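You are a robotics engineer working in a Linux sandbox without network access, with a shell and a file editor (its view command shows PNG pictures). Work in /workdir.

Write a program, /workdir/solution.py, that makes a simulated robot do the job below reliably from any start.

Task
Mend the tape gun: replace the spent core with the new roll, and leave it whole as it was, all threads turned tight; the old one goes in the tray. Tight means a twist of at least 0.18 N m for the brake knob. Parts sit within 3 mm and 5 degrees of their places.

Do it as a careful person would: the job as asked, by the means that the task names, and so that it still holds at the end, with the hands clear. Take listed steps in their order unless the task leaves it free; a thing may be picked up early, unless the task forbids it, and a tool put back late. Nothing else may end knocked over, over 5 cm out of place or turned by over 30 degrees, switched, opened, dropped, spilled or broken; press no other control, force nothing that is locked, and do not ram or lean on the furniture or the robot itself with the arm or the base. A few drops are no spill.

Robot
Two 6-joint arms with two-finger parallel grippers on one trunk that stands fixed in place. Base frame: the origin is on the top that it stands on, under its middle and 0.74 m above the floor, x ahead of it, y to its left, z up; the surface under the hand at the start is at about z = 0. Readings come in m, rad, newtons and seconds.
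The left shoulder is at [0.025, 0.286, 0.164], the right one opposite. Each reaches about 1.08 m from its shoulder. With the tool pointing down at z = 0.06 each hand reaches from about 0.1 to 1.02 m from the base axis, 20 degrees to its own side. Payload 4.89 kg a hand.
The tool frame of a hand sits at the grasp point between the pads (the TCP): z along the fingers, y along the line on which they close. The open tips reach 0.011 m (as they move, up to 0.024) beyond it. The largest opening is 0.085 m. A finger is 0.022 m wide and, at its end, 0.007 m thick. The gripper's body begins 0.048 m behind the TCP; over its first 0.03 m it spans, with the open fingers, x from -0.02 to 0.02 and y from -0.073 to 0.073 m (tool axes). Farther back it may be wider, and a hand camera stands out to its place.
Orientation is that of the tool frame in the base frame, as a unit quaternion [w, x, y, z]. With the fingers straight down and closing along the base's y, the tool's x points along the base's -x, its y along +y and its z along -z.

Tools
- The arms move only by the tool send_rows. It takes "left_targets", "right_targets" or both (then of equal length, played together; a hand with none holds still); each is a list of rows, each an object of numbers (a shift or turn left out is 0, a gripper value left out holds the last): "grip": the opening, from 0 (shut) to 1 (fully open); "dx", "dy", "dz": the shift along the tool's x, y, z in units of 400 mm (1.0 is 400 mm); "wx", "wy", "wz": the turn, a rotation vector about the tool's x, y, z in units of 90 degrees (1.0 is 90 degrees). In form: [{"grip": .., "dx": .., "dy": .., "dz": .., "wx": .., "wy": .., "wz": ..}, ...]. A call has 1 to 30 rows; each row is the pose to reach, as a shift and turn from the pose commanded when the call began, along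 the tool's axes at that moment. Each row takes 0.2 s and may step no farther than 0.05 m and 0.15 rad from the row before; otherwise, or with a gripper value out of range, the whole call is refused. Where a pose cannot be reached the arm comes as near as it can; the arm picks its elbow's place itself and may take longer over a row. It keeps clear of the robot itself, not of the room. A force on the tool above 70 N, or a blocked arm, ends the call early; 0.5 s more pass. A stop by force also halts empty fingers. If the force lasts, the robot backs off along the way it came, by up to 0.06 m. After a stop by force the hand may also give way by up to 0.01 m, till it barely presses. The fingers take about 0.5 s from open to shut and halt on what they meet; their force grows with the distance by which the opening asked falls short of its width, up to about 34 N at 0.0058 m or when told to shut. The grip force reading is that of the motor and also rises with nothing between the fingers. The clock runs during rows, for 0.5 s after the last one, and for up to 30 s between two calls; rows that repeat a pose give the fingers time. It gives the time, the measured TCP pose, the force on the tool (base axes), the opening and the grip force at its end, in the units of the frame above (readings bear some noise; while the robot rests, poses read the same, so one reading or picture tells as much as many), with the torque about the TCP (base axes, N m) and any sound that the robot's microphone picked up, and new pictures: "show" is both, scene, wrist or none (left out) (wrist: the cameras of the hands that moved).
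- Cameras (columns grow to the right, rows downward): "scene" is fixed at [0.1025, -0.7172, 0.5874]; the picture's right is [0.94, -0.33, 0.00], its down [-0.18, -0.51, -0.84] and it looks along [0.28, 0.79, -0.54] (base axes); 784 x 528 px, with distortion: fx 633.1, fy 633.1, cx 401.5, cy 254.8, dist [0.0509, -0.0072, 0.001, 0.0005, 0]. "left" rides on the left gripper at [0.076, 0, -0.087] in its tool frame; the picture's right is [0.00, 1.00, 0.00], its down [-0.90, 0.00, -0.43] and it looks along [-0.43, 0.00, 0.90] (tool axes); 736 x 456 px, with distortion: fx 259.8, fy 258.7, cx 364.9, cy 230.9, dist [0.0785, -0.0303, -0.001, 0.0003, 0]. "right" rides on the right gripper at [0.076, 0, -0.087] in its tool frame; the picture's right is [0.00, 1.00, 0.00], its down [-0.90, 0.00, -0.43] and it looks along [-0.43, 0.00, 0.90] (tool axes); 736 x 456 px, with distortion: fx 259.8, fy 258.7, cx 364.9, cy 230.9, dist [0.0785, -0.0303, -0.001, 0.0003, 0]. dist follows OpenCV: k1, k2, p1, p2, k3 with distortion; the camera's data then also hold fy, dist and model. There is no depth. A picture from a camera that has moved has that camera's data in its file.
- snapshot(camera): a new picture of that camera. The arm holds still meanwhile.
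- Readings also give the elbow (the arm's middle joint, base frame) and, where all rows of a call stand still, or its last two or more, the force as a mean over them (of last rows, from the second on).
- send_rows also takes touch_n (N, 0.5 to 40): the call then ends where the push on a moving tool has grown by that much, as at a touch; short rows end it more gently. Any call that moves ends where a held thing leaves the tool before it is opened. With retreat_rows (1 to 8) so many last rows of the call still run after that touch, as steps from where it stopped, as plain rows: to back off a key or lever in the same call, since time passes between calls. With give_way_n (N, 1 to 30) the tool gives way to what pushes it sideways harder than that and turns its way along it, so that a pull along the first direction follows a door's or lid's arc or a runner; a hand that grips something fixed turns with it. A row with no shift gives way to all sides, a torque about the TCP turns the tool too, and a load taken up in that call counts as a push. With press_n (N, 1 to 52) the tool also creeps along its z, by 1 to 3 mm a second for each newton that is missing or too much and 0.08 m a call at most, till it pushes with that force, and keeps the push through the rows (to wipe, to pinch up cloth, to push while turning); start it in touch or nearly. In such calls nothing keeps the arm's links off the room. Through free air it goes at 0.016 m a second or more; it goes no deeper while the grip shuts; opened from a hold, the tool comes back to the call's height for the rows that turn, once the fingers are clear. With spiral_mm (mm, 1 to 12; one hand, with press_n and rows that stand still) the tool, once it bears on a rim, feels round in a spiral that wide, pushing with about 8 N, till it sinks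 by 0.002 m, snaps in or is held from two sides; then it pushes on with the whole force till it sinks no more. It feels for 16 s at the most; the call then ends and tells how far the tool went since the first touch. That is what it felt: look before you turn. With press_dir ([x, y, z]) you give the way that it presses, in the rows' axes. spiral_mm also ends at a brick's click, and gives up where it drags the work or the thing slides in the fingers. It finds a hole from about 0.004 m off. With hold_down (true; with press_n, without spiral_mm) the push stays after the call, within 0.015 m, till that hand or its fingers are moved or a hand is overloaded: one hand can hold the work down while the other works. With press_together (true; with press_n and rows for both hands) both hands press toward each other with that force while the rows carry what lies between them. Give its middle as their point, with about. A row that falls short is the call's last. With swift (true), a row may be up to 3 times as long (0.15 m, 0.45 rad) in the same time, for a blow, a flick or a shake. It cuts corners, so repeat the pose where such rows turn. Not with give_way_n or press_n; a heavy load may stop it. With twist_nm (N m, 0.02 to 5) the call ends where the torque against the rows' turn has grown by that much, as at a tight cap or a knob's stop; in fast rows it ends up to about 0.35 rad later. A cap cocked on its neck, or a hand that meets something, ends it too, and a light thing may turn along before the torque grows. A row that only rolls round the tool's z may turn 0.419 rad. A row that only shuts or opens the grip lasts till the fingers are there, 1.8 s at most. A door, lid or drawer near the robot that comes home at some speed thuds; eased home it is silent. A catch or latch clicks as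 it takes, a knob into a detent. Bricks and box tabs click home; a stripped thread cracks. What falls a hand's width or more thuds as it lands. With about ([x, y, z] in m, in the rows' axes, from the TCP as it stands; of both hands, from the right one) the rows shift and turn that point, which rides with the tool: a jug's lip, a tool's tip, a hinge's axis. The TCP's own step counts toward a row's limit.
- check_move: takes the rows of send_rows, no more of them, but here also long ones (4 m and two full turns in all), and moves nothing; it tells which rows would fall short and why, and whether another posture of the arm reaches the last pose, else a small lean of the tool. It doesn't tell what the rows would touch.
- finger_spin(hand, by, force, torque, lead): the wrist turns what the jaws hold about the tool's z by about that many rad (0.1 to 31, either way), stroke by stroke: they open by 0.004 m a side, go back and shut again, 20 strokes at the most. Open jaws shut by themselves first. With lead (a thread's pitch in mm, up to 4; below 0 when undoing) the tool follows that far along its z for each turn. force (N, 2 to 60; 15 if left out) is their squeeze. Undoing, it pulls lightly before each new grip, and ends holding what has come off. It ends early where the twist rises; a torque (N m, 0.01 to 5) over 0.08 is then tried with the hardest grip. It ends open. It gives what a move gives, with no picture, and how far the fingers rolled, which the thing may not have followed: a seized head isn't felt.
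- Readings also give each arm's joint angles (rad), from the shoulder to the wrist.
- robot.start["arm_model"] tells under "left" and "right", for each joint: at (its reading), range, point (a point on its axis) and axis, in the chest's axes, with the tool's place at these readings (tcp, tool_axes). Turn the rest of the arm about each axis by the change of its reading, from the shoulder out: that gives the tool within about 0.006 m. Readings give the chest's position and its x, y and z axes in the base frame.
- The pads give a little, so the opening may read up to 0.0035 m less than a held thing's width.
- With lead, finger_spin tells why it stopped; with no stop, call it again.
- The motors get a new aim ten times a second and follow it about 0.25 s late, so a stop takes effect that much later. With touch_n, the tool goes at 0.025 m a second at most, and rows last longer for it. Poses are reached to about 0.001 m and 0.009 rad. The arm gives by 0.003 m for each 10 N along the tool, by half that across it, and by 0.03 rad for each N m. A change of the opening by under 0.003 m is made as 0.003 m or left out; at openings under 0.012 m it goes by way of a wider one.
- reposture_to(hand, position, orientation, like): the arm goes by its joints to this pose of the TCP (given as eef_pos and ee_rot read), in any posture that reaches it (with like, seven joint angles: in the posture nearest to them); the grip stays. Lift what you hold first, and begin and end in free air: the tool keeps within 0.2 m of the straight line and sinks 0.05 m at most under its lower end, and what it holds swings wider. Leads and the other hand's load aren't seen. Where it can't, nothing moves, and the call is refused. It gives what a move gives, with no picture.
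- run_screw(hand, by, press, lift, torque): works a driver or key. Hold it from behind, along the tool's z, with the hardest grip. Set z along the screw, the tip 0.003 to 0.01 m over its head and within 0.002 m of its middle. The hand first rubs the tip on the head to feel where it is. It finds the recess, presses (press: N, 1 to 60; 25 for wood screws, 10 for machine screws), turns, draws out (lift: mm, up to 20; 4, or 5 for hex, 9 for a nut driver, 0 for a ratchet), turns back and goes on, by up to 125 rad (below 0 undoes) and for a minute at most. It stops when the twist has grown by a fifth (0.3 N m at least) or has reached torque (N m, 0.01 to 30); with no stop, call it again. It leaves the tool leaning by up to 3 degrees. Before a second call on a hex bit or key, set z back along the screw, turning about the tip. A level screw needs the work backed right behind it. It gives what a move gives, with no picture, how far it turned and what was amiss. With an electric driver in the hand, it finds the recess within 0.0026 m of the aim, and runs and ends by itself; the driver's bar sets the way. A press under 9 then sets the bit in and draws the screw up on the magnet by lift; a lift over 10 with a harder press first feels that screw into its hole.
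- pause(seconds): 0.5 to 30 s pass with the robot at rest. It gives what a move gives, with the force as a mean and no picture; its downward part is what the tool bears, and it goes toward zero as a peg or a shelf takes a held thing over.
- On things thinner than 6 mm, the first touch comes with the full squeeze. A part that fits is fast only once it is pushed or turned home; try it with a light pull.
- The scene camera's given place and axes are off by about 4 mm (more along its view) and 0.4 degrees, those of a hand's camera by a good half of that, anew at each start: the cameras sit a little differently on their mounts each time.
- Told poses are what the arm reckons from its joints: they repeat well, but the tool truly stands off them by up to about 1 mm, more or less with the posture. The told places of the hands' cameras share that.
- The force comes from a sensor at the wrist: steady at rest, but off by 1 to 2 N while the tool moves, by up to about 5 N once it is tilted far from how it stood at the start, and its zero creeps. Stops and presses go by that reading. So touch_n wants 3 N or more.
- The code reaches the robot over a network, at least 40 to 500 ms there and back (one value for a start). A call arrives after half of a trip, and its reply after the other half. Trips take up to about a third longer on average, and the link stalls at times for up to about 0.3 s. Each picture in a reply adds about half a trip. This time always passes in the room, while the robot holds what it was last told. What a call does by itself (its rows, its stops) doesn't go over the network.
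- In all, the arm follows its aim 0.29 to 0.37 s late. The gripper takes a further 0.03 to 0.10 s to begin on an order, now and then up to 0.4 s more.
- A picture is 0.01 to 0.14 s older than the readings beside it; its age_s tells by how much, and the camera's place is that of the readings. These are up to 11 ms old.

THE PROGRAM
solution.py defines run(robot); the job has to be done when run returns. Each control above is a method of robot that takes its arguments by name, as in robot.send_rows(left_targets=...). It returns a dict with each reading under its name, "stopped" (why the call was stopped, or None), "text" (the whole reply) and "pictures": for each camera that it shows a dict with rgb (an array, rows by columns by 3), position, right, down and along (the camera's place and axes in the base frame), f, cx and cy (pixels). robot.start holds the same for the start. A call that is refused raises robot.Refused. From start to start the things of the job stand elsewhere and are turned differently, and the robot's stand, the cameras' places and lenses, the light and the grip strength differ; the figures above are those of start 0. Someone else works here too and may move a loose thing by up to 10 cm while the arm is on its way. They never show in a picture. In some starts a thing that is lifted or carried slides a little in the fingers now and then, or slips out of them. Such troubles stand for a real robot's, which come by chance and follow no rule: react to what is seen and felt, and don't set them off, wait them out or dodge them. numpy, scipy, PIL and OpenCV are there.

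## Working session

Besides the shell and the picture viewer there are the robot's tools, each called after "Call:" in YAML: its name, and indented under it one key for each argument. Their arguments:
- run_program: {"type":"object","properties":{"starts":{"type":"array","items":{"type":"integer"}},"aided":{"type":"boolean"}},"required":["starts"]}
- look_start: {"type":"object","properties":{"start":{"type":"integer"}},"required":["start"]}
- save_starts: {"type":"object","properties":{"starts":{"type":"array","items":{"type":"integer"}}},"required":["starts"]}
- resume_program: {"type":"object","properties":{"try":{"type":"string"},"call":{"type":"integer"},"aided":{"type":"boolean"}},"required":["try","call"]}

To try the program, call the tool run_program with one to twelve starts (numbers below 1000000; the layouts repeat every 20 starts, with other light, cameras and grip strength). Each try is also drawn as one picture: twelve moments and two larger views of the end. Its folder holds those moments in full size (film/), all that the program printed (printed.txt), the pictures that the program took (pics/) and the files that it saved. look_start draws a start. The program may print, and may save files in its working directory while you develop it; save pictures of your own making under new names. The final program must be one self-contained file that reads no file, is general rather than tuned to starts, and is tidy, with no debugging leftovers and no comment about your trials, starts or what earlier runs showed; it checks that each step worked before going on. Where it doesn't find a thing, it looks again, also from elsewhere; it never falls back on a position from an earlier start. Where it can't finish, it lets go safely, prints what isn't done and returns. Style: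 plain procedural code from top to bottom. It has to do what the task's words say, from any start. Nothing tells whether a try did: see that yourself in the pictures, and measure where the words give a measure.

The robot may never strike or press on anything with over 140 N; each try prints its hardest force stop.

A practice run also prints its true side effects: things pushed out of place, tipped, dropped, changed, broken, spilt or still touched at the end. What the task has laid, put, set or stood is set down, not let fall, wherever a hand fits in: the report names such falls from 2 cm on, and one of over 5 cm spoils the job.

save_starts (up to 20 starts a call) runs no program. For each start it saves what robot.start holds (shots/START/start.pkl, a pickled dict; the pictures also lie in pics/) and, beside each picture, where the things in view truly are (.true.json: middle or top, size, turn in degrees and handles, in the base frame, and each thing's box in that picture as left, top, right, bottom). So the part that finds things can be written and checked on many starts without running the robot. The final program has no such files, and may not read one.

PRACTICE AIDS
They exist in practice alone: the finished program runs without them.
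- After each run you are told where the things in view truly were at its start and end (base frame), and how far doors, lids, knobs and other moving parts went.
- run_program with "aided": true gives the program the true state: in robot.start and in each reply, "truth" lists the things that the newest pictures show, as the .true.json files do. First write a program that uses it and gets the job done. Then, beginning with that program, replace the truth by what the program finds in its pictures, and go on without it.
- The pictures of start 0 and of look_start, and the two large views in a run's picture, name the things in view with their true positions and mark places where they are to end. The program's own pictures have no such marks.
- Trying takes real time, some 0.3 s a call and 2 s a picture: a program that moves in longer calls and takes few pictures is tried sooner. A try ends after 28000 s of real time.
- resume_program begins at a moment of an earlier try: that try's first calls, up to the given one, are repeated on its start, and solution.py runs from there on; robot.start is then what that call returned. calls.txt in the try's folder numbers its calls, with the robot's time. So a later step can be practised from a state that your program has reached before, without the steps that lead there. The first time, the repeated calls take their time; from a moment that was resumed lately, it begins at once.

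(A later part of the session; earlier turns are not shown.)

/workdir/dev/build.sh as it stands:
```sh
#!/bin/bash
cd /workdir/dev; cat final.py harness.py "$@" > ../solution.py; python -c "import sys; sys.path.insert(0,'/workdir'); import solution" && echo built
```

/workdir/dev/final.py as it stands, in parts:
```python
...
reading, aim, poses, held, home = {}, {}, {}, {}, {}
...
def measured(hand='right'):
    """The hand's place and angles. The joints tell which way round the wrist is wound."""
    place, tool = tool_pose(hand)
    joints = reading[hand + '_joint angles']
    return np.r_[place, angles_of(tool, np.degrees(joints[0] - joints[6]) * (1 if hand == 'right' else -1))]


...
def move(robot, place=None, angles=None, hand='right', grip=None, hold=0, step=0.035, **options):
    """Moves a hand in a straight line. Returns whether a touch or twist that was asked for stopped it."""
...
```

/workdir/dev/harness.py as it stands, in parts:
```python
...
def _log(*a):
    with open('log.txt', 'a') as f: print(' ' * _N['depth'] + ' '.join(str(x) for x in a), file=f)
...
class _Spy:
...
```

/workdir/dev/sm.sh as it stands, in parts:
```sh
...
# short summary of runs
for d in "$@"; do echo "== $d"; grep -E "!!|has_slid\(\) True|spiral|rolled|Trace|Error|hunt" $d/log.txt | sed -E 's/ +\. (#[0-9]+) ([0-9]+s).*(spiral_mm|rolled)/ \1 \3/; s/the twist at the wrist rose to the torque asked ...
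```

Call:
run_program:
  starts: [300,301,302,303,304,305,306,307,308,309,310,311]

```text
start 300: the program ran to its end; ended at 603 s after 351 calls; force stops 0; side effects: none; picture: runs/023_start300/film.png
truly, at the start (base frame, m): new roll middle [0.256, -0.267, 0.033], turned 105.0 degrees; keeper disc middle [0.407, -0.03, 0.071], turned 80.0 degrees; brake knob middle [0.407, -0.03, 0.087], turned 80.0 degrees; spent core middle [0.407, -0.03, 0.04], turned 80.0 degrees; reload scrap top [0.352, 0.24, 0.013], turned -90.0 degrees; leaflet middle [0.603, -0.05, 0.142], turned -90.0 degrees; tray middle [0.352, 0.24, 0.024], turned -90.0 degrees; tape gun kit board middle [0.432, -0.05, 0.005], turned -90.0 degrees; green tape gun middle [0.335, 0.021, 0.05], turned 80.0 degrees
truly, at the end (base frame, m): new roll middle [0.407, -0.029, 0.039], turned 105.0 degrees; keeper disc middle [0.407, -0.03, 0.071], turned 81.0 degrees; brake knob middle [0.407, -0.029, 0.087], turned -179.0 degrees; spent core middle [0.353, 0.24, 0.037], turned 78.0 degrees; reload scrap top [0.352, 0.24, 0.013], turned -90.0 degrees; green tape gun middle [0.334, 0.021, 0.05], turned 81.0 degrees; tape gun kit board middle [0.432, -0.05, 0.005], turned -90.0 degrees; leaflet middle [0.603, -0.05, 0.142], turned -90.0 degrees; tray middle [0.352, 0.24, 0.024], turned -90.0 degrees
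Trying to put the new roll on: the roll is no longer where it was.
The tape gun is reloaded.

start 301: the program ran to its end; ended at 559 s after 326 calls; force stops 0; side effects: none; picture: runs/023_start301/film.png
truly, at the start (base frame, m): new roll middle [0.399, -0.337, 0.033], turned 24.0 degrees; keeper disc middle [0.407, 0.02, 0.071], turned 80.0 degrees; brake knob middle [0.407, 0.02, 0.087], turned 80.0 degrees; spent core middle [0.407, 0.02, 0.04], turned 80.0 degrees; reload scrap top [0.352, 0.29, 0.013], turned -90.0 degrees; leaflet middle [0.603, 0.0, 0.142], turned -90.0 degrees; tray middle [0.352, 0.29, 0.024], turned -90.0 degrees; tape gun kit board middle [0.432, 0.0, 0.005], turned -90.0 degrees
truly, at the end (base frame, m): new roll middle [0.407, 0.021, 0.039], turned 22.0 degrees; keeper disc middle [0.407, 0.02, 0.071], turned 80.0 degrees; brake knob middle [0.407, 0.021, 0.087], turned -97.0 degrees; spent core middle [0.352, 0.29, 0.037], turned 80.0 degrees; reload scrap top [0.352, 0.29, 0.013], turned -90.0 degrees; green tape gun middle [0.334, 0.071, 0.05], turned 81.0 degrees; tape gun kit board middle [0.432, 0.0, 0.005], turned -90.0 degrees; leaflet middle [0.603, 0.0, 0.142], turned -90.0 degrees; tray middle [0.352, 0.29, 0.024], turned -90.0 degrees
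The tape gun is reloaded.

start 302: the program ran to its end; ended at 547 s after 326 calls; force stops 0; side effects: none; picture: runs/023_start302/film.png
truly, at the start (base frame, m): new roll middle [0.307, -0.195, 0.033], turned -44.0 degrees; keeper disc middle [0.407, 0.02, 0.071], turned 80.0 degrees; brake knob middle [0.407, 0.02, 0.087], turned 80.0 degrees; spent core middle [0.407, 0.02, 0.04], turned 80.0 degrees; reload scrap top [0.352, 0.29, 0.013], turned -90.0 degrees; leaflet middle [0.603, 0.0, 0.142], turned -90.0 degrees; tape gun kit board middle [0.432, 0.0, 0.005], turned -90.0 degrees; tray middle [0.352, 0.29, 0.024], turned -90.0 degrees; green tape gun middle [0.335, 0.071, 0.05], turned 80.0 degrees
truly, at the end (base frame, m): new roll middle [0.407, 0.02, 0.04], turned -45.0 degrees; keeper disc middle [0.407, 0.019, 0.071], turned 79.0 degrees; brake knob middle [0.407, 0.02, 0.087], turned -171.0 degrees; spent core middle [0.354, 0.29, 0.037], turned 81.0 degrees; reload scrap top [0.352, 0.29, 0.013], turned -90.0 degrees; green tape gun middle [0.335, 0.071, 0.05], turned 80.0 degrees; tape gun kit board middle [0.432, 0.0, 0.005], turned -90.0 degrees; leaflet middle [0.603, 0.0, 0.142], turned -90.0 degrees; tray middle [0.352, 0.29, 0.024], turned -90.0 degrees
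The tape gun is reloaded.

start 303: the program ran to its end; ended at 571 s after 328 calls; force stops 0; side effects: none; picture: runs/023_start303/film.png
truly, at the start (base frame, m): new roll middle [0.283, -0.262, 0.033], turned -110.0 degrees; keeper disc middle [0.407, 0.02, 0.071], turned 80.0 degrees; brake knob middle [0.407, 0.02, 0.087], turned 80.0 degrees; spent core middle [0.407, 0.02, 0.04], turned 80.0 degrees; reload scrap top [0.352, 0.29, 0.013], turned -90.0 degrees; leaflet middle [0.603, 0.0, 0.142], turned -90.0 degrees; tray middle [0.352, 0.29, 0.024], turned -90.0 degrees; green tape gun middle [0.335, 0.071, 0.05], turned 80.0 degrees; tape gun kit board middle [0.432, 0.0, 0.005], turned -90.0 degrees
truly, at the end (base frame, m): new roll middle [0.407, 0.02, 0.039], turned -110.0 degrees; keeper disc middle [0.407, 0.02, 0.071], turned 80.0 degrees; brake knob middle [0.406, 0.02, 0.087], turned -131.0 degrees; spent core middle [0.353, 0.29, 0.037], turned 81.0 degrees; reload scrap top [0.352, 0.29, 0.013], turned -90.0 degrees; green tape gun middle [0.334, 0.071, 0.05], turned 81.0 degrees; tape gun kit board middle [0.432, 0.0, 0.005], turned -90.0 degrees; leaflet middle [0.603, 0.0, 0.142], turned -90.0 degrees; tray middle [0.352, 0.29, 0.024], turned -90.0 degrees
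The tape gun is reloaded.

start 304: the program ran to its end; ended at 531 s after 323 calls; force stops 0; side effects: none; picture: runs/023_start304/film.png
truly, at the start (base frame, m): new roll middle [0.419, -0.304, 0.033], turned -142.0 degrees; keeper disc middle [0.407, 0.02, 0.071], turned 80.0 degrees; brake knob middle [0.407, 0.02, 0.087], turned 80.0 degrees; spent core middle [0.407, 0.02, 0.04], turned 80.0 degrees; reload scrap top [0.352, 0.29, 0.013], turned -90.0 degrees; leaflet middle [0.603, 0.0, 0.142], turned -90.0 degrees; tape gun kit board middle [0.432, 0.0, 0.005], turned -90.0 degrees; tray middle [0.352, 0.29, 0.024], turned -90.0 degrees; green tape gun middle [0.335, 0.071, 0.05], turned 80.0 degrees
truly, at the end (base frame, m): new roll middle [0.407, 0.019, 0.039], turned -142.0 degrees; keeper disc middle [0.407, 0.019, 0.071], turned 84.0 degrees; brake knob middle [0.407, 0.019, 0.087], turned -142.0 degrees; spent core middle [0.353, 0.29, 0.037], turned 81.0 degrees; reload scrap top [0.352, 0.29, 0.013], turned -90.0 degrees; green tape gun middle [0.335, 0.07, 0.05], turned 81.0 degrees; tape gun kit board middle [0.432, 0.0, 0.005], turned -90.0 degrees; leaflet middle [0.603, 0.0, 0.142], turned -90.0 degrees; tray middle [0.352, 0.29, 0.024], turned -90.0 degrees
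The tape gun is reloaded.

start 305: the program ran to its end; ended at 585 s after 324 calls; force stops 0; side effects: none; picture: runs/023_start305/film.png
truly, at the start (base frame, m): new roll middle [0.412, -0.159, 0.033], turned -145.0 degrees; keeper disc middle [0.407, 0.02, 0.071], turned 80.0 degrees; brake knob middle [0.407, 0.02, 0.087], turned 80.0 degrees; spent core middle [0.407, 0.02, 0.04], turned 80.0 degrees; reload scrap top [0.352, 0.29, 0.013], turned -90.0 degrees; leaflet middle [0.603, 0.0, 0.142], turned -90.0 degrees; tray middle [0.352, 0.29, 0.024], turned -90.0 degrees; green tape gun middle [0.335, 0.071, 0.05], turned 80.0 degrees; tape gun kit board middle [0.432, 0.0, 0.005], turned -90.0 degrees
truly, at the end (base frame, m): new roll middle [0.408, 0.02, 0.04], turned -144.0 degrees; keeper disc middle [0.407, 0.02, 0.071], turned 81.0 degrees; brake knob middle [0.407, 0.02, 0.087], turned -112.0 degrees; spent core middle [0.352, 0.289, 0.037], turned 82.0 degrees; reload scrap top [0.352, 0.29, 0.013], turned -90.0 degrees; green tape gun middle [0.335, 0.071, 0.05], turned 81.0 degrees; tape gun kit board middle [0.432, 0.0, 0.005], turned -90.0 degrees; leaflet middle [0.603, 0.0, 0.142], turned -90.0 degrees; tray middle [0.352, 0.29, 0.024], turned -90.0 degrees
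The tape gun is reloaded.

start 306: the program ran to its end; ended at 691 s after 321 calls; force stops 0; side effects: none; picture: runs/023_start306/film.png
truly, at the start (base frame, m): new roll middle [0.391, -0.269, 0.033], turned -81.0 degrees; keeper disc middle [0.407, 0.02, 0.071], turned 80.0 degrees; brake knob middle [0.407, 0.02, 0.087], turned 80.0 degrees; spent core middle [0.407, 0.02, 0.04], turned 80.0 degrees; reload scrap top [0.352, 0.29, 0.013], turned -90.0 degrees; leaflet middle [0.603, 0.0, 0.142], turned -90.0 degrees; tray middle [0.352, 0.29, 0.024], turned -90.0 degrees; tape gun kit board middle [0.432, 0.0, 0.005], turned -90.0 degrees
truly, at the end (base frame, m): new roll middle [0.407, 0.023, 0.04], turned -81.0 degrees; keeper disc middle [0.407, 0.022, 0.071], turned 84.0 degrees; brake knob middle [0.407, 0.023, 0.087], turned -80.0 degrees; spent core middle [0.352, 0.29, 0.037], turned 81.0 degrees; reload scrap top [0.352, 0.29, 0.013], turned -90.0 degrees; green tape gun middle [0.334, 0.072, 0.05], turned 81.0 degrees; tape gun kit board middle [0.432, 0.0, 0.005], turned -90.0 degrees; leaflet middle [0.603, 0.0, 0.142], turned -90.0 degrees; tray middle [0.352, 0.29, 0.024], turned -90.0 degrees
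The tape gun is reloaded.

start 307: the program ran to its end; ended at 532 s after 322 calls; force stops 0; side effects: none; picture: runs/023_start307/film.png
truly, at the start (base frame, m): new roll middle [0.247, -0.129, 0.033], turned -176.0 degrees; keeper disc middle [0.407, 0.02, 0.071], turned 80.0 degrees; brake knob middle [0.407, 0.02, 0.087], turned 80.0 degrees; spent core middle [0.407, 0.02, 0.04], turned 80.0 degrees; reload scrap top [0.352, 0.29, 0.013], turned -90.0 degrees; leaflet middle [0.603, 0.0, 0.142], turned -90.0 degrees; tape gun kit board middle [0.432, 0.0, 0.005], turned -90.0 degrees; tray middle [0.352, 0.29, 0.024], turned -90.0 degrees; green tape gun middle [0.335, 0.071, 0.05], turned 80.0 degrees
truly, at the end (base frame, m): new roll middle [0.408, 0.021, 0.039], turned -179.0 degrees; keeper disc middle [0.407, 0.021, 0.071], turned 80.0 degrees; brake knob middle [0.408, 0.021, 0.087], turned -142.0 degrees; spent core middle [0.353, 0.289, 0.037], turned 81.0 degrees; reload scrap top [0.352, 0.29, 0.013], turned -90.0 degrees; green tape gun middle [0.335, 0.072, 0.05], turned 81.0 degrees; tape gun kit board middle [0.432, 0.0, 0.005], turned -90.0 degrees; leaflet middle [0.603, 0.0, 0.142], turned -90.0 degrees; tray middle [0.352, 0.29, 0.024], turned -90.0 degrees
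The tape gun is reloaded.

start 308: the program ran to its end; ended at 531 s after 323 calls; force stops 0; side effects: none; picture: runs/023_start308/film.png
truly, at the start (base frame, m): new roll middle [0.251, -0.235, 0.033], turned -22.0 degrees; keeper disc middle [0.407, -0.03, 0.071], turned 80.0 degrees; brake knob middle [0.407, -0.03, 0.087], turned 80.0 degrees; spent core middle [0.407, -0.03, 0.04], turned 80.0 degrees; reload scrap top [0.352, 0.24, 0.013], turned -90.0 degrees; leaflet middle [0.603, -0.05, 0.142], turned -90.0 degrees; tray middle [0.352, 0.24, 0.024], turned -90.0 degrees; tape gun kit board middle [0.432, -0.05, 0.005], turned -90.0 degrees; green tape gun middle [0.335, 0.021, 0.05], turned 80.0 degrees
truly, at the end (base frame, m): new roll middle [0.407, -0.03, 0.039], turned -22.0 degrees; keeper disc middle [0.407, -0.03, 0.071], turned 80.0 degrees; brake knob middle [0.407, -0.03, 0.087], turned -125.0 degrees; spent core middle [0.35, 0.239, 0.037], turned 81.0 degrees; reload scrap top [0.352, 0.24, 0.013], turned -90.0 degrees; green tape gun middle [0.335, 0.021, 0.05], turned 80.0 degrees; tape gun kit board middle [0.432, -0.05, 0.005], turned -90.0 degrees; leaflet middle [0.603, -0.05, 0.142], turned -90.0 degrees; tray middle [0.352, 0.24, 0.024], turned -90.0 degrees
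The tape gun is reloaded.

start 309: the program ran to its end; ended at 562 s after 355 calls; force stops 0; side effects: none; picture: runs/023_start309/film.png
truly, at the start (base frame, m): new roll middle [0.259, -0.257, 0.033], turned -22.0 degrees; keeper disc middle [0.407, -0.08, 0.071], turned 80.0 degrees; brake knob middle [0.407, -0.08, 0.087], turned 80.0 degrees; spent core middle [0.407, -0.08, 0.04], turned 80.0 degrees; reload scrap top [0.352, 0.19, 0.013], turned -90.0 degrees; leaflet middle [0.603, -0.1, 0.142], turned -90.0 degrees; tray middle [0.352, 0.19, 0.024], turned -90.0 degrees; green tape gun middle [0.335, -0.028, 0.05], turned 80.0 degrees; tape gun kit board middle [0.432, -0.1, 0.005], turned -90.0 degrees
truly, at the end (base frame, m): new roll middle [0.407, -0.08, 0.04], turned -32.0 degrees; keeper disc middle [0.407, -0.08, 0.071], turned 80.0 degrees; brake knob middle [0.407, -0.079, 0.087], turned -124.0 degrees; spent core middle [0.351, 0.189, 0.037], turned 81.0 degrees; reload scrap top [0.352, 0.19, 0.013], turned -90.0 degrees; green tape gun middle [0.335, -0.029, 0.05], turned 81.0 degrees; tape gun kit board middle [0.432, -0.1, 0.005], turned -90.0 degrees; leaflet middle [0.603, -0.1, 0.142], turned -90.0 degrees; tray middle [0.352, 0.19, 0.024], turned -90.0 degrees
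Trying to screw the knob back tight: the knob is no longer where it was.
The tape gun is reloaded.

start 310: the program ran to its end; ended at 565 s after 321 calls; force stops 0; side effects: none; picture: runs/023_start310/film.png
truly, at the start (base frame, m): new roll middle [0.407, -0.3, 0.033], turned 121.0 degrees; keeper disc middle [0.407, 0.02, 0.071], turned 80.0 degrees; brake knob middle [0.407, 0.02, 0.087], turned 80.0 degrees; spent core middle [0.407, 0.02, 0.04], turned 80.0 degrees; reload scrap top [0.352, 0.29, 0.013], turned -90.0 degrees; leaflet middle [0.603, 0.0, 0.142], turned -90.0 degrees; tray middle [0.352, 0.29, 0.024], turned -90.0 degrees; tape gun kit board middle [0.432, 0.0, 0.005], turned -90.0 degrees
truly, at the end (base frame, m): new roll middle [0.408, 0.023, 0.039], turned 120.0 degrees; keeper disc middle [0.407, 0.022, 0.071], turned 81.0 degrees; brake knob middle [0.407, 0.022, 0.087], turned -117.0 degrees; spent core middle [0.352, 0.289, 0.037], turned 80.0 degrees; reload scrap top [0.352, 0.29, 0.013], turned -90.0 degrees; green tape gun middle [0.334, 0.072, 0.05], turned 81.0 degrees; tape gun kit board middle [0.432, 0.0, 0.005], turned -90.0 degrees; leaflet middle [0.603, 0.0, 0.142], turned -90.0 degrees; tray middle [0.352, 0.29, 0.024], turned -90.0 degrees
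The tape gun is reloaded.

start 311: the program ran to its end; ended at 542 s after 332 calls; force stops 0; side effects: none; picture: runs/023_start311/film.png
truly, at the start (base frame, m): new roll middle [0.289, -0.224, 0.033], turned -19.0 degrees; keeper disc middle [0.407, 0.02, 0.071], turned 80.0 degrees; brake knob middle [0.407, 0.02, 0.087], turned 80.0 degrees; spent core middle [0.407, 0.02, 0.04], turned 80.0 degrees; reload scrap top [0.352, 0.29, 0.013], turned -90.0 degrees; leaflet middle [0.603, 0.0, 0.142], turned -90.0 degrees; tray middle [0.352, 0.29, 0.024], turned -90.0 degrees; tape gun kit board middle [0.432, 0.0, 0.005], turned -90.0 degrees; green tape gun middle [0.335, 0.071, 0.05], turned 80.0 degrees
truly, at the end (base frame, m): new roll middle [0.407, 0.02, 0.04], turned -18.0 degrees; keeper disc middle [0.407, 0.02, 0.071], turned 81.0 degrees; brake knob middle [0.407, 0.02, 0.087], turned 68.0 degrees; spent core middle [0.351, 0.289, 0.037], turned 81.0 degrees; reload scrap top [0.352, 0.29, 0.013], turned -90.0 degrees; green tape gun middle [0.335, 0.071, 0.05], turned 81.0 degrees; tape gun kit board middle [0.432, 0.0, 0.005], turned -90.0 degrees; leaflet middle [0.603, 0.0, 0.142], turned -90.0 degrees; tray middle [0.352, 0.29, 0.024], turned -90.0 degrees
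The tape gun is reloaded.
```

```bash
cd /workdir/runs; for d in 023_start311 019_start216 019_start212 023_start306 023_start300; do echo == $d; awk '/> start_knob/{c=1} c' $d/log.txt | grep -E "twist_nm|rolled|measure\(knob|touch_n': 4" | sed -E 's/; the commanded pose.*//; s/the twist at the wrist rose to the torque asked for/OK/' | cut -c1-250; done; grep -A25 "no longer" 023_start309/log.txt | grep -E "measure|cand"; grep -E "measure\(knob" 023_start309/log.txt
```

```text
== 023_start311
  . #259 397s r [406.3 19.9 118.4] [183.0 0.0 -0.2] F[-0.1 0.5 0.5] T[-0.02 -0.02 0.00] w29.5 {'touch_n': 4} stopped in row 1 (right hand): TOUCH
  . #260 400s r [407.8 20.1 113.2] [-105.3 0.3 -0.0] F[3.5 1.2 2.2] T[0.04 -0.07 0.03] w28.8 {'press_n': 4, 'twist_nm': 0.12} 
  = measure(knob) [407.3 19.9 94.3] h173.7 t3.8 q0.84  
 . #273 422s r [407.4 19.2 113.0] [-105.1 0.0 -0.0] F[1.0 -1.3 3.1] T[-0.30 -0.26 0.02] w28.8 {'press_n': 3, 'twist_nm': 0.12} 
 . #280 435s r [407.6 19.8 111.4] [-105.0 0.0 -0.0] F[0.7 0.6 1.8] T[-0.02 0.00 0.02] w28.4 {'press_n': 3, 'twist_nm': 0.12} 
 . #286 447s r [407.6 19.8 110.1] [-105.0 -0.2 0.0] F[1.3 -0.8 3.4] T[-0.05 0.16 0.00] w28.4 {'press_n': 3, 'twist_nm': 0.12} 
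 . #292 460s r [407.8 19.8 109.5] [-105.2 0.0 -0.0] F[1.3 -1.3 2.0] T[-0.05 0.27 0.03] w28.4 {'press_n': 3, 'twist_nm': 0.12} 
 . #298 472s r [407.5 19.6 108.2] [-105.0 0.0 -0.0] F[0.2 0.7 2.6] T[-0.10 0.26 0.02] w28.4 {'press_n': 3, 'twist_nm': 0.12} 
 . #304 484s r [407.4 19.9 107.0] [-105.0 -0.3 0.0] F[0.8 -2.0 5.4] T[-0.12 0.04 0.01] w28.4 {'press_n': 3, 'twist_nm': 0.12} 
 . #311 498s r [407.5 19.6 106.7] [-104.8 0.1 0.1] F[0.6 -1.5 3.4] T[0.07 0.00 0.02] w28.4 {'press_n': 3, 'twist_nm': 0.12} 
 . #317 507s r [407.3 20.5 106.3] [139.1 0.2 -0.2] F[0.3 -0.1 0.3] T[0.11 0.09 -0.14] w28.4 {'press_n': 3, 'twist_nm': 0.12} stopped in row 4 (right hand): the torque grew by the amount asked
 . #321 525s r [408.4 19.1 106.4] [104.5 -0.1 0.1] F[-0.4 0.4 -0.2] T[-0.06 -0.06 -0.02] w43.5 {'hand': 'right', 'by': 4.0, 'force': 20, 'torque': 0.38, 'lead': 1.25} fingers rolled: 0.524 | strokes: 2 | stopped: OK
  = measure(knob) [407.6 19.5 87.0] h-0.0 t2.4 q0.82  
== 019_start216
  . #255 403s r [406.3 119.5 119.2] [182.9 0.1 0.2] F[0.6 1.6 1.2] T[-0.23 0.10 0.00] w29.6 {'touch_n': 4} stopped in row 1 (right hand): TOUCH
  . #256 407s r [407.4 120.5 113.7] [-105.1 0.0 0.2] F[1.6 4.5 2.9] T[-0.12 -0.07 0.03] w29.6 {'press_n': 4, 'twist_nm': 0.12} 
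  = measure(knob) [406.8 120.3 94.4] h173.6 t3.0 q0.81  
 . #269 429s r [406.7 120.0 111.9] [-105.0 -0.0 -0.2] F[1.3 0.5 3.2] T[-0.02 0.13 0.01] w29.6 {'press_n': 3, 'twist_nm': 0.12} 
 . #275 442s r [406.7 119.9 111.4] [-105.0 -0.2 0.0] F[2.4 0.7 0.6] T[-0.08 0.04 0.02] w29.6 {'press_n': 3, 'twist_nm': 0.12} 
 . #281 455s r [406.9 120.3 110.7] [-105.1 0.2 -0.0] F[1.8 1.6 0.4] T[-0.20 0.15 0.02] w29.6 {'press_n': 3, 'twist_nm': 0.12} 
 . #287 467s r [406.8 120.1 109.3] [-105.1 -0.1 0.1] F[3.9 0.6 0.8] T[-0.06 0.09 0.03] w29.6 {'press_n': 3, 'twist_nm': 0.12} 
 . #294 481s r [406.7 120.2 108.4] [-104.8 -0.0 -0.2] F[2.5 0.1 4.2] T[-0.14 0.15 0.02] w29.6 {'press_n': 3, 'twist_nm': 0.12} 
 . #300 493s r [407.0 120.4 108.4] [-105.1 -0.1 0.1] F[0.3 0.9 1.6] T[-0.16 -0.12 0.01] w29.1 {'press_n': 3, 'twist_nm': 0.12} 
 . #306 505s r [407.4 120.3 106.6] [-105.0 0.0 0.2] F[-1.0 0.9 1.5] T[-0.23 -0.17 0.03] w29.1 {'press_n': 3, 'twist_nm': 0.12} 
 . #313 516s r [407.5 120.3 106.4] [151.9 0.3 0.1] F[-0.1 1.2 1.9] T[-0.15 0.00 -0.16] w28.9 {'press_n': 3, 'twist_nm': 0.12} stopped in row 4 (right hand): the torque grew by the amount asked
 . #317 548s r [407.0 119.1 106.1] [63.1 -0.2 0.0] F[0.6 0.3 2.0] T[-0.05 0.09 -0.01] w43.7 {'hand': 'right', 'by': 4.0, 'force': 20, 'torque': 0.38, 'lead': 1.25} fingers rolled: 3.84 | strokes: 4 | stopped: OK
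  = measure(knob) [406.8 119.6 87.0] h-0.0 t2.5 q0.75  
== 019_start212
  . #255 365s r [409.7 123.8 119.2] [182.7 0.1 0.2] F[-0.5 0.6 0.7] T[-0.07 -0.05 0.00] w29.7 {'touch_n': 4} stopped in row 1 (right hand): TOUCH
  . #256 369s r [408.5 123.4 114.0] [-104.8 0.2 0.1] F[-5.3 1.4 4.1] T[-0.13 -0.11 0.02] w29.7 {'press_n': 4, 'twist_nm': 0.12} 
  = measure(knob) [408.4 124.4 94.7] h174.6 t3.2 q0.88  
 . #269 391s r [408.0 124.4 112.3] [-104.6 0.0 0.2] F[-0.2 0.9 1.0] T[-0.10 -0.06 0.00] w29.7 {'press_n': 3, 'twist_nm': 0.12} 
 . #275 402s r [408.7 124.8 111.2] [-105.4 -0.1 0.1] F[-0.7 0.6 1.5] T[-0.04 -0.03 0.02] w29.7 {'press_n': 3, 'twist_nm': 0.12} 
 . #281 414s r [408.2 124.2 111.2] [-105.0 0.4 -0.1] F[0.2 3.6 0.7] T[-0.08 -0.04 0.04] w29.7 {'press_n': 3, 'twist_nm': 0.12} 
 . #288 429s r [408.1 124.6 109.4] [-105.0 0.0 -0.0] F[-0.3 0.5 0.6] T[-0.02 -0.06 0.00] w29.7 {'press_n': 3, 'twist_nm': 0.12} 
 . #294 441s r [408.2 124.6 108.2] [-105.3 0.3 0.0] F[-2.4 2.2 3.4] T[0.02 -0.03 0.03] w29.7 {'press_n': 3, 'twist_nm': 0.12} 
 . #300 452s r [408.2 124.7 107.5] [-105.0 0.1 -0.1] F[-0.5 -0.4 1.6] T[0.04 -0.02 0.02] w29.7 {'press_n': 3, 'twist_nm': 0.12} 
 . #307 466s r [408.2 124.9 106.8] [-99.7 -0.1 0.1] F[0.1 0.7 1.0] T[-0.05 0.00 -0.12] w29.7 {'press_n': 3, 'twist_nm': 0.12} stopped in row 15 (right hand): the torque grew by the amount asked
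 . #310 488s r [408.2 125.0 105.7] [92.4 -0.5 -0.0] F[0.0 0.7 0.8] T[-0.11 -0.01 -0.01] w44.8 {'hand': 'right', 'by': 4.0, 'force': 20, 'torque': 0.38, 'lead': 1.25} fingers rolled: 0.803 | strokes: 2 | stopped: OK
  = measure(knob) [408.7 125.9 87.0] h-0.0 t1.9 q0.80  
== 023_start306
  . #252 515s r [407.2 23.4 114.2] [183.0 0.2 0.0] F[0.6 0.4 -0.1] T[0.12 -0.03 0.00] w29.6 {'touch_n': 4} stopped in row 1 (right hand): TOUCH
  . #253 520s r [407.0 23.5 113.2] [-105.0 -0.0 0.3] F[-0.5 -1.9 5.1] T[0.06 -0.02 0.03] w29.6 {'press_n': 4, 'twist_nm': 0.12} 
  = measure(knob) [406.7 23.6 93.4] h174.4 t2.5 q0.87  
 . #266 549s r [406.8 23.3 111.0] [-105.1 -0.2 0.0] F[0.3 -0.6 2.9] T[0.16 -0.02 0.02] w29.6 {'press_n': 3, 'twist_nm': 0.12} 
 . #272 565s r [406.7 23.2 110.8] [-104.7 -0.1 -0.1] F[-0.3 -0.7 3.6] T[0.07 -0.01 0.03] w29.6 {'press_n': 3, 'twist_nm': 0.12} 
 . #279 582s r [406.7 23.8 109.6] [-105.0 0.2 -0.0] F[3.1 -1.4 1.0] T[0.13 0.08 0.02] w29.6 {'press_n': 3, 'twist_nm': 0.12} 
 . #286 598s r [406.9 23.5 108.4] [-105.2 -0.2 0.0] F[0.1 0.5 1.6] T[0.15 -0.03 0.03] w29.6 {'press_n': 3, 'twist_nm': 0.12} 
 . #293 616s r [406.4 23.5 107.8] [-104.8 -0.0 -0.2] F[1.1 -0.9 2.2] T[0.02 -0.06 0.03] w29.6 {'press_n': 3, 'twist_nm': 0.12} 
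 . #300 634s r [407.0 23.6 107.4] [-104.7 -0.3 0.0] F[-0.6 -1.4 3.2] T[-0.09 -0.11 0.03] w29.1 {'press_n': 3, 'twist_nm': 0.12} 
 . #307 649s r [407.5 24.1 106.0] [52.2 0.3 -0.4] F[-1.6 -0.9 0.8] T[0.01 0.09 -0.14] w28.8 {'press_n': 3, 'twist_nm': 0.12} stopped in row 9 (right hand): the torque grew by the amount asked
 . #310 669s r [406.7 23.5 106.0] [101.2 -0.0 -0.0] F[-0.2 0.1 -0.2] T[0.01 -0.03 0.00] w44.8 {'hand': 'right', 'by': 4.0, 'force': 20, 'torque': 0.38, 'lead': 1.25} fingers rolled: 0.75 | strokes: 2 | stopped: OK
  = measure(knob) [406.2 22.6 87.5] h-0.0 t2.9 q0.86  
== 023_start300
  . #281 453s r [412.0 -29.6 117.6] [183.1 0.2 0.0] F[-1.0 -0.8 0.2] T[0.09 -0.06 0.00] w29.7 {'touch_n': 4} stopped in row 1 (right hand): TOUCH
  . #282 457s r [411.7 -29.3 112.9] [-105.1 -0.1 -0.1] F[-5.5 0.3 3.2] T[0.02 -0.08 0.04] w29.7 {'press_n': 4, 'twist_nm': 0.12} 
  = measure(knob) [411.9 -30.1 94.1] h174.1 t3.4 q0.84  
 . #295 480s r [411.9 -29.4 111.6] [-104.8 0.4 -0.1] F[-2.2 3.2 2.5] T[0.02 -0.25 0.02] w29.3 {'press_n': 3, 'twist_nm': 0.12} 
 . #302 494s r [412.1 -29.6 112.0] [-105.2 -0.1 0.2] F[-1.9 3.8 2.4] T[0.18 -0.13 0.05] w29.3 {'press_n': 3, 'twist_nm': 0.12} 
 . #309 508s r [412.0 -29.5 110.4] [-105.1 0.2 -0.3] F[-2.0 3.9 2.6] T[0.03 -0.05 0.02] w29.3 {'press_n': 3, 'twist_nm': 0.12} 
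 . #316 522s r [411.8 -28.8 110.0] [-105.0 -0.0 0.3] F[0.2 2.4 2.2] T[0.14 -0.15 0.05] w28.8 {'press_n': 3, 'twist_nm': 0.12} 
 . #323 535s r [411.6 -29.9 108.5] [-104.9 0.2 -0.1] F[-0.1 2.7 2.2] T[0.12 -0.08 0.04] w28.8 {'press_n': 3, 'twist_nm': 0.12} 
 . #330 550s r [411.8 -30.0 108.1] [-104.5 0.1 -0.1] F[-3.3 3.7 5.7] T[0.09 -0.08 0.02] w28.4 {'press_n': 3, 'twist_nm': 0.12} 
 . #337 563s r [411.2 -30.0 106.9] [-37.4 0.1 0.3] F[-0.8 -1.0 -0.5] T[0.12 -0.13 -0.13] w28.4 {'press_n': 3, 'twist_nm': 0.12} stopped in row 14 (right hand): the torque grew by the amount asked
 . #340 586s r [412.3 -29.2 105.7] [74.4 0.1 -0.2] F[-0.3 -0.7 -0.3] T[0.10 -0.05 0.00] w42.9 {'hand': 'right', 'by': 4.0, 'force': 20, 'torque': 0.38, 'lead': 1.25} fingers rolled: 0.908 | strokes: 2 | stopped: OK
  = measure(knob) [412.8 -30.7 87.1] h0.0 t2.6 q0.76  
  = measure(knob) [432.1 -181.0 18.6] h-180.0 t179.5 q0.06  
  = measure(knob) [406.4 -80.4 87.0] h-0.0 t3.1 q0.80  
    = measure(knob) [407.1 -79.8 87.8] h-0.0 t2.9 q0.80  
   = measure(knob) [433.3 -184.9 17.4] h163.3 t2.7 q0.89  
  = measure(knob) [433.2 -184.9 18.0] h0.0 t3.0 q0.89  
  = measure(knob) [432.1 -181.0 18.6] h-180.0 t179.5 q0.06  
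   = measure(knob) [352.8 -242.4 17.3] h0.5 t1.8 q0.89  
  = measure(knob) [408.5 -77.9 94.1] h172.8 t3.4 q0.86  
  = measure(knob) [407.8 -78.6 87.3] h-0.0 t2.8 q0.79  
```

```bash
cd /workdir/runs; for d in 019_start215 022_start213 023_start30[1-5] 023_start30[7-9] 023_start310; do echo == $d; awk '/> start_knob/{c=1} c' $d/log.txt | grep -E "torque grew|rolled" | sed -E 's/; the commanded pose.*//; s/the twist at the wrist rose to the torque asked for/OK/; s/\{.*\}//' | cut -c1-250; done; tail -12 019_start215/calls.txt | cut -c1-200
cat > /workdir/dev/x6.py <<'E'

def _x(robot):
    reading.update(robot.start); aim.update(left=measured('left'), right=measured('right'))
    def yaw():
        r = robot.snapshot(camera='right'); _log('## knob yaw', _TR['brake knob']['yaw'], 'gun', _TR['green tape gun']['yaw'])
    yaw()
    move(robot, grip=0); move(robot, hold=3); yaw()
    for i in range(7):
        a = aim['right'][3:] - [3, 0, 0]
        move(robot, angles=a, hold=3); yaw()
        if abs(reading['right_wrist_torque'][2]) > 0.5: break
def run(robot):
    try: _x(_Spy(robot))
    except Exception: _log(traceback.format_exc())
E
cd /workdir/dev; ./build.sh x6.py
```

```text
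== 019_start215
 . #372 654s r [409.1 74.6 106.9] [-25.5 -0.1 -0.2] F[-0.2 1.1 0.2] T[-0.10 -0.01 -0.16] w28.9  stopped in row 13 (right hand): the torque grew by the amount asked
 . #375 673s r [409.1 74.3 106.4] [90.2 -0.0 -0.0] F[0.0 0.4 -0.2] T[-0.06 0.01 0.01] w44.0  fingers rolled: 0.14 | strokes: 2 | stopped: OK
== 022_start213
 . #511 765s r [409.6 -74.2 106.2] [4.1 -0.0 0.1] F[1.4 0.8 0.0] T[-0.17 0.00 -0.14] w28.5  stopped in row 12 (right hand): the torque grew by the amount asked
 . #514 784s r [408.8 -75.1 106.5] [76.8 -0.4 0.1] F[0.5 0.1 0.0] T[-0.03 0.08 -0.01] w43.5  fingers rolled: 0.227 | strokes: 2 | stopped: OK
== 023_start301
 . #312 521s r [408.1 24.0 105.7] [43.6 0.1 -0.2] F[0.0 1.2 1.2] T[-0.13 -0.09 -0.12] w29.7  stopped in row 10 (right hand): the torque grew by the amount asked
 . #315 542s r [407.7 23.3 106.1] [82.7 0.1 -0.1] F[0.2 0.1 0.7] T[-0.05 0.02 0.00] w44.9  fingers rolled: 0.995 | strokes: 2 | stopped: OK
== 023_start302
 . #312 512s r [411.0 21.8 106.4] [-36.6 0.2 0.2] F[-0.3 0.4 0.8] T[0.05 0.03 -0.17] w28.8  stopped in row 14 (right hand): the torque grew by the amount asked
 . #315 531s r [411.3 21.7 105.9] [84.0 -0.4 0.1] F[0.2 -0.2 0.1] T[0.04 0.01 -0.02] w42.8  fingers rolled: 0.157 | strokes: 2 | stopped: OK
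== 023_start303
 . #314 534s r [411.0 21.1 106.7] [14.9 0.2 -0.1] F[-0.8 0.8 0.9] T[0.05 -0.19 -0.09] w28.8  stopped in row 11 (right hand): the torque grew by the amount asked
 . #317 554s r [410.5 21.3 106.4] [86.1 -0.0 -0.2] F[-0.1 0.4 -0.2] T[-0.03 -0.04 0.01] w44.8  fingers rolled: 0.925 | strokes: 2 | stopped: OK
== 023_start304
 . #309 496s r [409.9 19.4 107.1] [0.2 0.1 -0.1] F[0.4 1.1 0.2] T[0.00 -0.10 -0.07] w29.3  stopped in row 11 (right hand): the torque grew by the amount asked
 . #312 514s r [409.9 19.6 106.1] [74.6 -0.1 0.2] F[-0.5 0.7 0.4] T[-0.13 -0.10 0.04] w43.9  fingers rolled: 0.297 | strokes: 2 | stopped: OK
== 023_start305
 . #310 547s r [409.2 19.0 106.8] [17.9 -0.1 0.1] F[0.1 -0.2 1.2] T[0.16 -0.04 -0.11] w28.3  stopped in row 11 (right hand): the torque grew by the amount asked
 . #313 566s r [409.3 19.8 106.7] [104.8 -0.2 -0.0] F[-0.1 -0.5 -0.4] T[0.10 -0.02 -0.02] w44.7  fingers rolled: 0.681 | strokes: 2 | stopped: OK
== 023_start307
 . #307 496s r [408.0 23.2 108.0] [1.5 -0.1 -0.2] F[-0.1 1.1 0.1] T[0.02 0.08 -0.14] w28.8  stopped in row 12 (right hand): the torque grew by the amount asked
 . #311 516s r [407.1 23.5 105.6] [111.5 0.0 -0.2] F[0.7 0.2 -0.1] T[-0.04 0.09 0.01] w42.9  fingers rolled: 0.454 | strokes: 2 | stopped: OK
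== 023_start308
 . #309 497s r [407.8 -30.7 106.0] [10.6 0.0 -0.3] F[-0.3 1.4 0.8] T[-0.06 0.05 -0.13] w28.4  stopped in row 11 (right hand): the torque grew by the amount asked
 . #312 515s r [407.6 -30.0 105.9] [82.1 -0.2 -0.1] F[0.0 0.3 -0.1] T[-0.04 -0.02 -0.01] w44.3  fingers rolled: 0.14 | strokes: 2 | stopped: OK
== 023_start309
 . #341 525s r [409.0 -78.2 107.0] [-4.4 -0.2 -0.2] F[0.1 0.7 0.2] T[0.30 -0.04 -0.13] w30.0  stopped in row 12 (right hand): the torque grew by the amount asked
 . #344 544s r [408.6 -78.1 106.4] [95.9 -0.2 -0.2] F[-0.4 0.4 0.1] T[-0.04 -0.05 -0.02] w44.8  fingers rolled: 0.646 | strokes: 2 | stopped: OK
== 023_start310
 . #306 526s r [408.6 23.9 105.6] [41.9 0.0 -0.0] F[0.7 0.1 0.7] T[0.09 0.02 -0.08] w28.5  stopped in row 10 (right hand): the torque grew by the amount asked
 . #310 548s r [409.3 24.8 105.9] [62.6 0.0 -0.3] F[-0.1 0.4 0.6] T[-0.05 -0.01 0.04] w43.5  fingers rolled: 1.134 | strokes: 2 | stopped: OK
374 660.1 s send_rows
375 673.0 s finger_spin
376 674.1 s send_rows
377 675.4 s send_rows
378 675.7 s snapshot
379 678.0 s send_rows
380 678.3 s snapshot
381 680.5 s send_rows
382 682.2 s send_rows
383 686.5 s send_rows
384 687.8 s send_rows
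385 689.3 s send_rows
built
```

Call:
resume_program:
  try: "019_start215"
  call: 375
  aided: true

```text
start 215: the program ran to its end; ended at 688 s after 14 calls; force stops 0; side effects: reload body is still touched; reload knob is still touched; picture: runs/024_start215/film.png
truly, at the start (base frame, m): new roll middle [0.286, -0.076, 0.033], turned -51.0 degrees; keeper disc middle [0.407, 0.07, 0.071], turned 80.0 degrees; brake knob middle [0.407, 0.07, 0.087], turned 80.0 degrees; spent core middle [0.407, 0.07, 0.04], turned 80.0 degrees; reload scrap top [0.352, 0.34, 0.013], turned -90.0 degrees; leaflet middle [0.603, 0.05, 0.142], turned -90.0 degrees; tray middle [0.352, 0.34, 0.024], turned -90.0 degrees; tape gun kit board middle [0.432, 0.05, 0.005], turned -90.0 degrees; green tape gun middle [0.335, 0.122, 0.05], turned 80.0 degrees
truly, at the end (base frame, m): new roll middle [0.409, 0.074, 0.039], turned -43.0 degrees; keeper disc middle [0.409, 0.074, 0.071], turned 81.0 degrees; brake knob middle [0.409, 0.074, 0.087], turned -171.0 degrees; spent core middle [0.351, 0.339, 0.037], turned 81.0 degrees; reload scrap top [0.352, 0.34, 0.013], turned -90.0 degrees; green tape gun middle [0.335, 0.123, 0.05], turned 82.0 degrees; tape gun kit board middle [0.432, 0.05, 0.005], turned -90.0 degrees; leaflet middle [0.603, 0.05, 0.142], turned -90.0 degrees; tray middle [0.352, 0.34, 0.024], turned -90.0 degrees
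```

```bash
cd /workdir/runs; cut -c1-150 024_start215/log.txt | grep -v snap
```

```text
## knob yaw -158.0 gun 82.0
. #2 675s r [409.1 74.3 106.6] [90.2 -0.0 -0.0] F[0.0 0.8 -0.4] T[-0.20 -0.21 0.07] w28.9  
. #3 676s r [409.0 74.2 106.6] [90.4 -0.1 0.1] F[0.4 -0.2 -0.2] T[-0.17 -0.19 0.29] w28.9  
## knob yaw -158.0 gun 82.0
. #5 678s r [408.8 73.8 106.6] [87.7 -0.2 0.0] F[-0.2 -2.2 0.9] T[0.00 0.11 0.35] w28.9  
## knob yaw -161.0 gun 82.0
. #7 681s r [408.5 74.2 106.6] [84.8 -0.3 -0.1] F[0.9 -1.2 0.4] T[-0.03 -0.14 0.46] w28.9  
## knob yaw -164.0 gun 82.0
. #9 683s r [408.7 73.6 106.6] [81.6 -0.2 -0.1] F[0.1 -2.5 0.6] T[0.10 0.23 0.23] w29.2  
## knob yaw -167.0 gun 82.0
. #11 685s r [408.6 73.6 106.6] [78.6 -0.2 -0.1] F[0.4 -0.5 -0.2] T[0.05 0.24 0.30] w29.2  
## knob yaw -169.0 gun 82.0
. #13 687s r [408.8 73.9 106.6] [75.9 -0.2 0.0] F[-0.1 -0.7 -0.1] T[0.09 0.09 0.53] w29.2  
## knob yaw -171.0 gun 82.0
```

```bash
cat > /workdir/dev/x6.py <<'E'

def _x(robot):
    reading.update(robot.start); aim.update(left=measured('left'), right=measured('right'))
    raw = robot.robot
    def yaw():
        ts = [raw.pause(seconds=0.5)['right_wrist_torque'][2] for _ in range(4)]
        r = raw.snapshot(camera='right'); T = {t['name']: t for t in r['truth']}
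        _log('## hand', f"{measured()[3]:.1f}", 'knob yaw', T['brake knob']['yaw'], 'gun', T['green tape gun']['yaw'], np.round(ts, 2), f'{np.mean(ts):.2f}')
    yaw()
    move(robot, grip=0); move(robot, hold=3); yaw()
    for d in [5] * 12 + [-5] * 16:
        move(robot, angles=aim['right'][3:] + [d, 0, 0], hold=2); yaw()
def run(robot):
    try: _x(_Spy(robot))
    except Exception: _log(traceback.format_exc())
E
cd /workdir/dev; ./build.sh x6.py
```

```text
built
```

Call:
resume_program:
  try: "019_start215"
  call: 375
  aided: true

```text
start 215: the program ran to its end; ended at 882 s after 180 calls; force stops 0; side effects: reload body is still touched; reload knob is still touched; picture: runs/025_start215/film.png
truly, at the start (base frame, m): new roll middle [0.286, -0.076, 0.033], turned -51.0 degrees; keeper disc middle [0.407, 0.07, 0.071], turned 80.0 degrees; brake knob middle [0.407, 0.07, 0.087], turned 80.0 degrees; spent core middle [0.407, 0.07, 0.04], turned 80.0 degrees; reload scrap top [0.352, 0.34, 0.013], turned -90.0 degrees; leaflet middle [0.603, 0.05, 0.142], turned -90.0 degrees; tray middle [0.352, 0.34, 0.024], turned -90.0 degrees; tape gun kit board middle [0.432, 0.05, 0.005], turned -90.0 degrees; green tape gun middle [0.335, 0.122, 0.05], turned 80.0 degrees
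truly, at the end (base frame, m): new roll middle [0.409, 0.074, 0.04], turned -43.0 degrees; keeper disc middle [0.409, 0.073, 0.071], turned 81.0 degrees; brake knob middle [0.409, 0.074, 0.087], turned -179.0 degrees; spent core middle [0.351, 0.339, 0.037], turned 81.0 degrees; green tape gun middle [0.335, 0.123, 0.05], turned 82.0 degrees; tape gun kit board middle [0.432, 0.05, 0.005], turned -90.0 degrees; leaflet middle [0.603, 0.05, 0.142], turned -90.0 degrees; tray middle [0.352, 0.34, 0.024], turned -90.0 degrees
```

```bash
cd /workdir/runs; grep -E "##|Error|\|.*[a-z]" 025_start215/log.txt | cut -c1-200
```

```text
## hand 90.2 knob yaw -158.0 gun 82.0 [ 0.    0.    0.01 -0.01] 0.00
## hand 90.4 knob yaw -159.0 gun 82.0 [0.13 0.35 0.04 0.33] 0.21
## hand 94.6 knob yaw -156.0 gun 83.0 [-0.05 -0.08 -0.09 -0.12] -0.08
## hand 99.8 knob yaw -151.0 gun 83.0 [ 0.1  -0.02 -0.15  0.07] 0.00
## hand 104.8 knob yaw -147.0 gun 83.0 [ 0.01 -0.2  -0.2   0.08] -0.08
## hand 109.8 knob yaw -142.0 gun 83.0 [ 0.16  0.18 -0.1  -0.17] 0.02
## hand 114.8 knob yaw -137.0 gun 83.0 [0.04 0.15 0.12 0.18] 0.12
## hand 120.2 knob yaw -132.0 gun 83.0 [-0.02 -0.17  0.17 -0.12] -0.03
## hand 124.8 knob yaw -127.0 gun 82.0 [-0.02  0.06 -0.13 -0.07] -0.04
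## hand 130.1 knob yaw -122.0 gun 82.0 [ 0.01 -0.04 -0.01 -0.02] -0.01
## hand 135.1 knob yaw -117.0 gun 82.0 [-0.04 -0.06 -0.06  0.02] -0.04
## hand 140.0 knob yaw -112.0 gun 82.0 [-0.05 -0.06  0.08  0.06] 0.01
## hand 145.0 knob yaw -107.0 gun 82.0 [ 0.01 -0.04  0.04  0.03] 0.01
## hand 150.2 knob yaw -102.0 gun 82.0 [0.04 0.02 0.   0.  ] 0.01
## hand 145.1 knob yaw -107.0 gun 83.0 [0.04 0.01 0.   0.02] 0.02
## hand 140.4 knob yaw -112.0 gun 82.0 [-0.01  0.04  0.01  0.05] 0.02
## hand 135.1 knob yaw -117.0 gun 82.0 [-0.04 -0.01 -0.01 -0.04] -0.03
## hand 130.1 knob yaw -122.0 gun 82.0 [ 0.11  0.05  0.03 -0.03] 0.04
## hand 125.5 knob yaw -127.0 gun 83.0 [0.05 0.01 0.03 0.08] 0.04
## hand 120.5 knob yaw -132.0 gun 83.0 [ 0.11 -0.06  0.07  0.04] 0.04
## hand 115.6 knob yaw -137.0 gun 82.0 [ 0.03  0.11  0.2  -0.14] 0.05
## hand 110.4 knob yaw -142.0 gun 82.0 [ 0.2  -0.06  0.17 -0.12] 0.05
## hand 105.4 knob yaw -146.0 gun 82.0 [0.02 0.07 0.14 0.27] 0.12
## hand 100.4 knob yaw -151.0 gun 82.0 [0.1  0.06 0.2  0.18] 0.14
## hand 95.6 knob yaw -156.0 gun 82.0 [0.08 0.27 0.06 0.27] 0.17
## hand 90.6 knob yaw -160.0 gun 82.0 [ 0.03  0.03  0.26 -0.04] 0.07
## hand 85.8 knob yaw -165.0 gun 82.0 [0.14 0.03 0.25 0.03] 0.11
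## hand 80.9 knob yaw -169.0 gun 82.0 [0.37 0.06 0.3  0.28] 0.25
## hand 76.0 knob yaw -174.0 gun 82.0 [0.09 0.06 0.12 0.25] 0.13
## hand 71.2 knob yaw -179.0 gun 82.0 [0.26 0.37 0.04 0.12] 0.20
```

```bash
cat > /workdir/dev/x6.py <<'E'

def _x(robot):
    reading.update(robot.start); aim.update(left=measured('left'), right=measured('right'))
    raw = robot.robot
    def yaw(n=5):
        rs = [raw.pause(seconds=0.5) for _ in range(n)]; ts = [reading['right_wrist_torque'][2]] + [r['right_wrist_torque'][2] for r in rs]
        r = raw.snapshot(camera='right'); T = {t['name']: t for t in r['truth']}
        _log('## hand', f"{measured()[3]:.1f}", 'knob yaw', T['brake knob']['yaw'], 'gun', T['green tape gun']['yaw'], np.round(ts, 2), f'{np.mean(ts):.2f}', f"gf {r['right_gripper_force']:.0f} L", np.round(np.mean([r['left_wrist_torque'] for r in rs], 0), 2), np.round(np.mean([r['left_wrist_force'] for r in rs], 0), 1))
    yaw(1)
    move(robot, grip=0.0262 / 0.085); move(robot, hold=3); yaw()
    for d in [10] * 6 + [-10] * 14:
        move(robot, angles=aim['right'][3:] + [d, 0, 0]); yaw()
def run(robot):
    try: _x(_Spy(robot))
    except Exception: _log(traceback.format_exc())
E
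cd /workdir/dev; ./build.sh x6.py; ls /workdir/dev /workdir
```

```text
built
/workdir:
dev
pics
runs
shots
solution.py
start0

/workdir/dev:
base.py
build.sh
e1.py
e2.py
e3.py
e4.py
e5.py
e6.py
e7.py
ed.py
f1.py
f2.py
f3.py
final.py
final_v1.py
final_v2.py
ft.py
g1.py
g2.py
g3.py
g4.py
g5.py
harness.py
lg.sh
mk.py
mont.py
per.py
sm.sh
t1.py
t2.py
t3.py
tf.py
th.py
tk.py
vis.py
x1.py
x2.py
x3.py
x4.py
x5.py
x6.py
```

Call:
resume_program:
  try: "019_start215"
  call: 375
  aided: true

```text
start 215: the program ran to its end; ended at 675 s after 2 calls; force stops 0; side effects: reload body is still touched; picture: runs/026_start215/film.png
truly, at the start (base frame, m): new roll middle [0.286, -0.076, 0.033], turned -51.0 degrees; keeper disc middle [0.407, 0.07, 0.071], turned 80.0 degrees; brake knob middle [0.407, 0.07, 0.087], turned 80.0 degrees; spent core middle [0.407, 0.07, 0.04], turned 80.0 degrees; reload scrap top [0.352, 0.34, 0.013], turned -90.0 degrees; leaflet middle [0.603, 0.05, 0.142], turned -90.0 degrees; tray middle [0.352, 0.34, 0.024], turned -90.0 degrees; tape gun kit board middle [0.432, 0.05, 0.005], turned -90.0 degrees; green tape gun middle [0.335, 0.122, 0.05], turned 80.0 degrees
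truly, at the end (base frame, m): new roll middle [0.409, 0.075, 0.04], turned -43.0 degrees; keeper disc middle [0.409, 0.074, 0.071], turned 82.0 degrees; brake knob middle [0.409, 0.075, 0.087], turned -158.0 degrees; spent core middle [0.351, 0.339, 0.037], turned 81.0 degrees; green tape gun middle [0.335, 0.123, 0.05], turned 82.0 degrees; tape gun kit board middle [0.432, 0.05, 0.005], turned -90.0 degrees; leaflet middle [0.603, 0.05, 0.142], turned -90.0 degrees; tray middle [0.352, 0.34, 0.024], turned -90.0 degrees
```

```bash
cd /workdir/runs; grep -E "##|Error|\|.*[a-z]|sound|crack" 026_start215/log.txt | cut -c1-200
```

```text
    _log('## hand', f"{measured()[3]:.1f}", 'knob yaw', T['brake knob']['yaw'], 'gun', T['green tape gun']['yaw'], np.round(ts, 2), f'{np.mean(ts):.2f}', f"gf {r['right_gripper_force']:.0f} L", np.rou
KeyError: 'right_gripper_force'
```

```bash
cd /workdir/dev; sed -i "s/r\['right_gripper_force'\]/rs[-1]['right_gripper_force']/" x6.py; ./build.sh x6.py; grep -l "twist\|finger_spin" *.py; ls ../runs | head -30; for f in ../runs/00[1-6]*/printed.txt; do echo $f; grep -iE "crack|strip" $f | head -3; done
```

```text
built
e2.py
e5.py
e7.py
final.py
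final_v1.py
final_v2.py
x1.py
002_start0
003_start0
004_start0
005_start0
006_start1
006_start12
006_start16
006_start18
006_start19
006_start4
007_start1
007_start12
007_start2
007_start9
008_start12
008_start13
008_start16
008_start5
008_start7
008_start9
009_start9
010_start9
011_start100
011_start101
011_start102
012_start100
012_start101
013_start100
014_start102
014_start103
../runs/002_start0/printed.txt
../runs/003_start0/printed.txt
../runs/004_start0/printed.txt
../runs/005_start0/printed.txt
../runs/006_start1/printed.txt
../runs/006_start12/printed.txt
../runs/006_start16/printed.txt
../runs/006_start18/printed.txt
../runs/006_start19/printed.txt
../runs/006_start4/printed.txt
```

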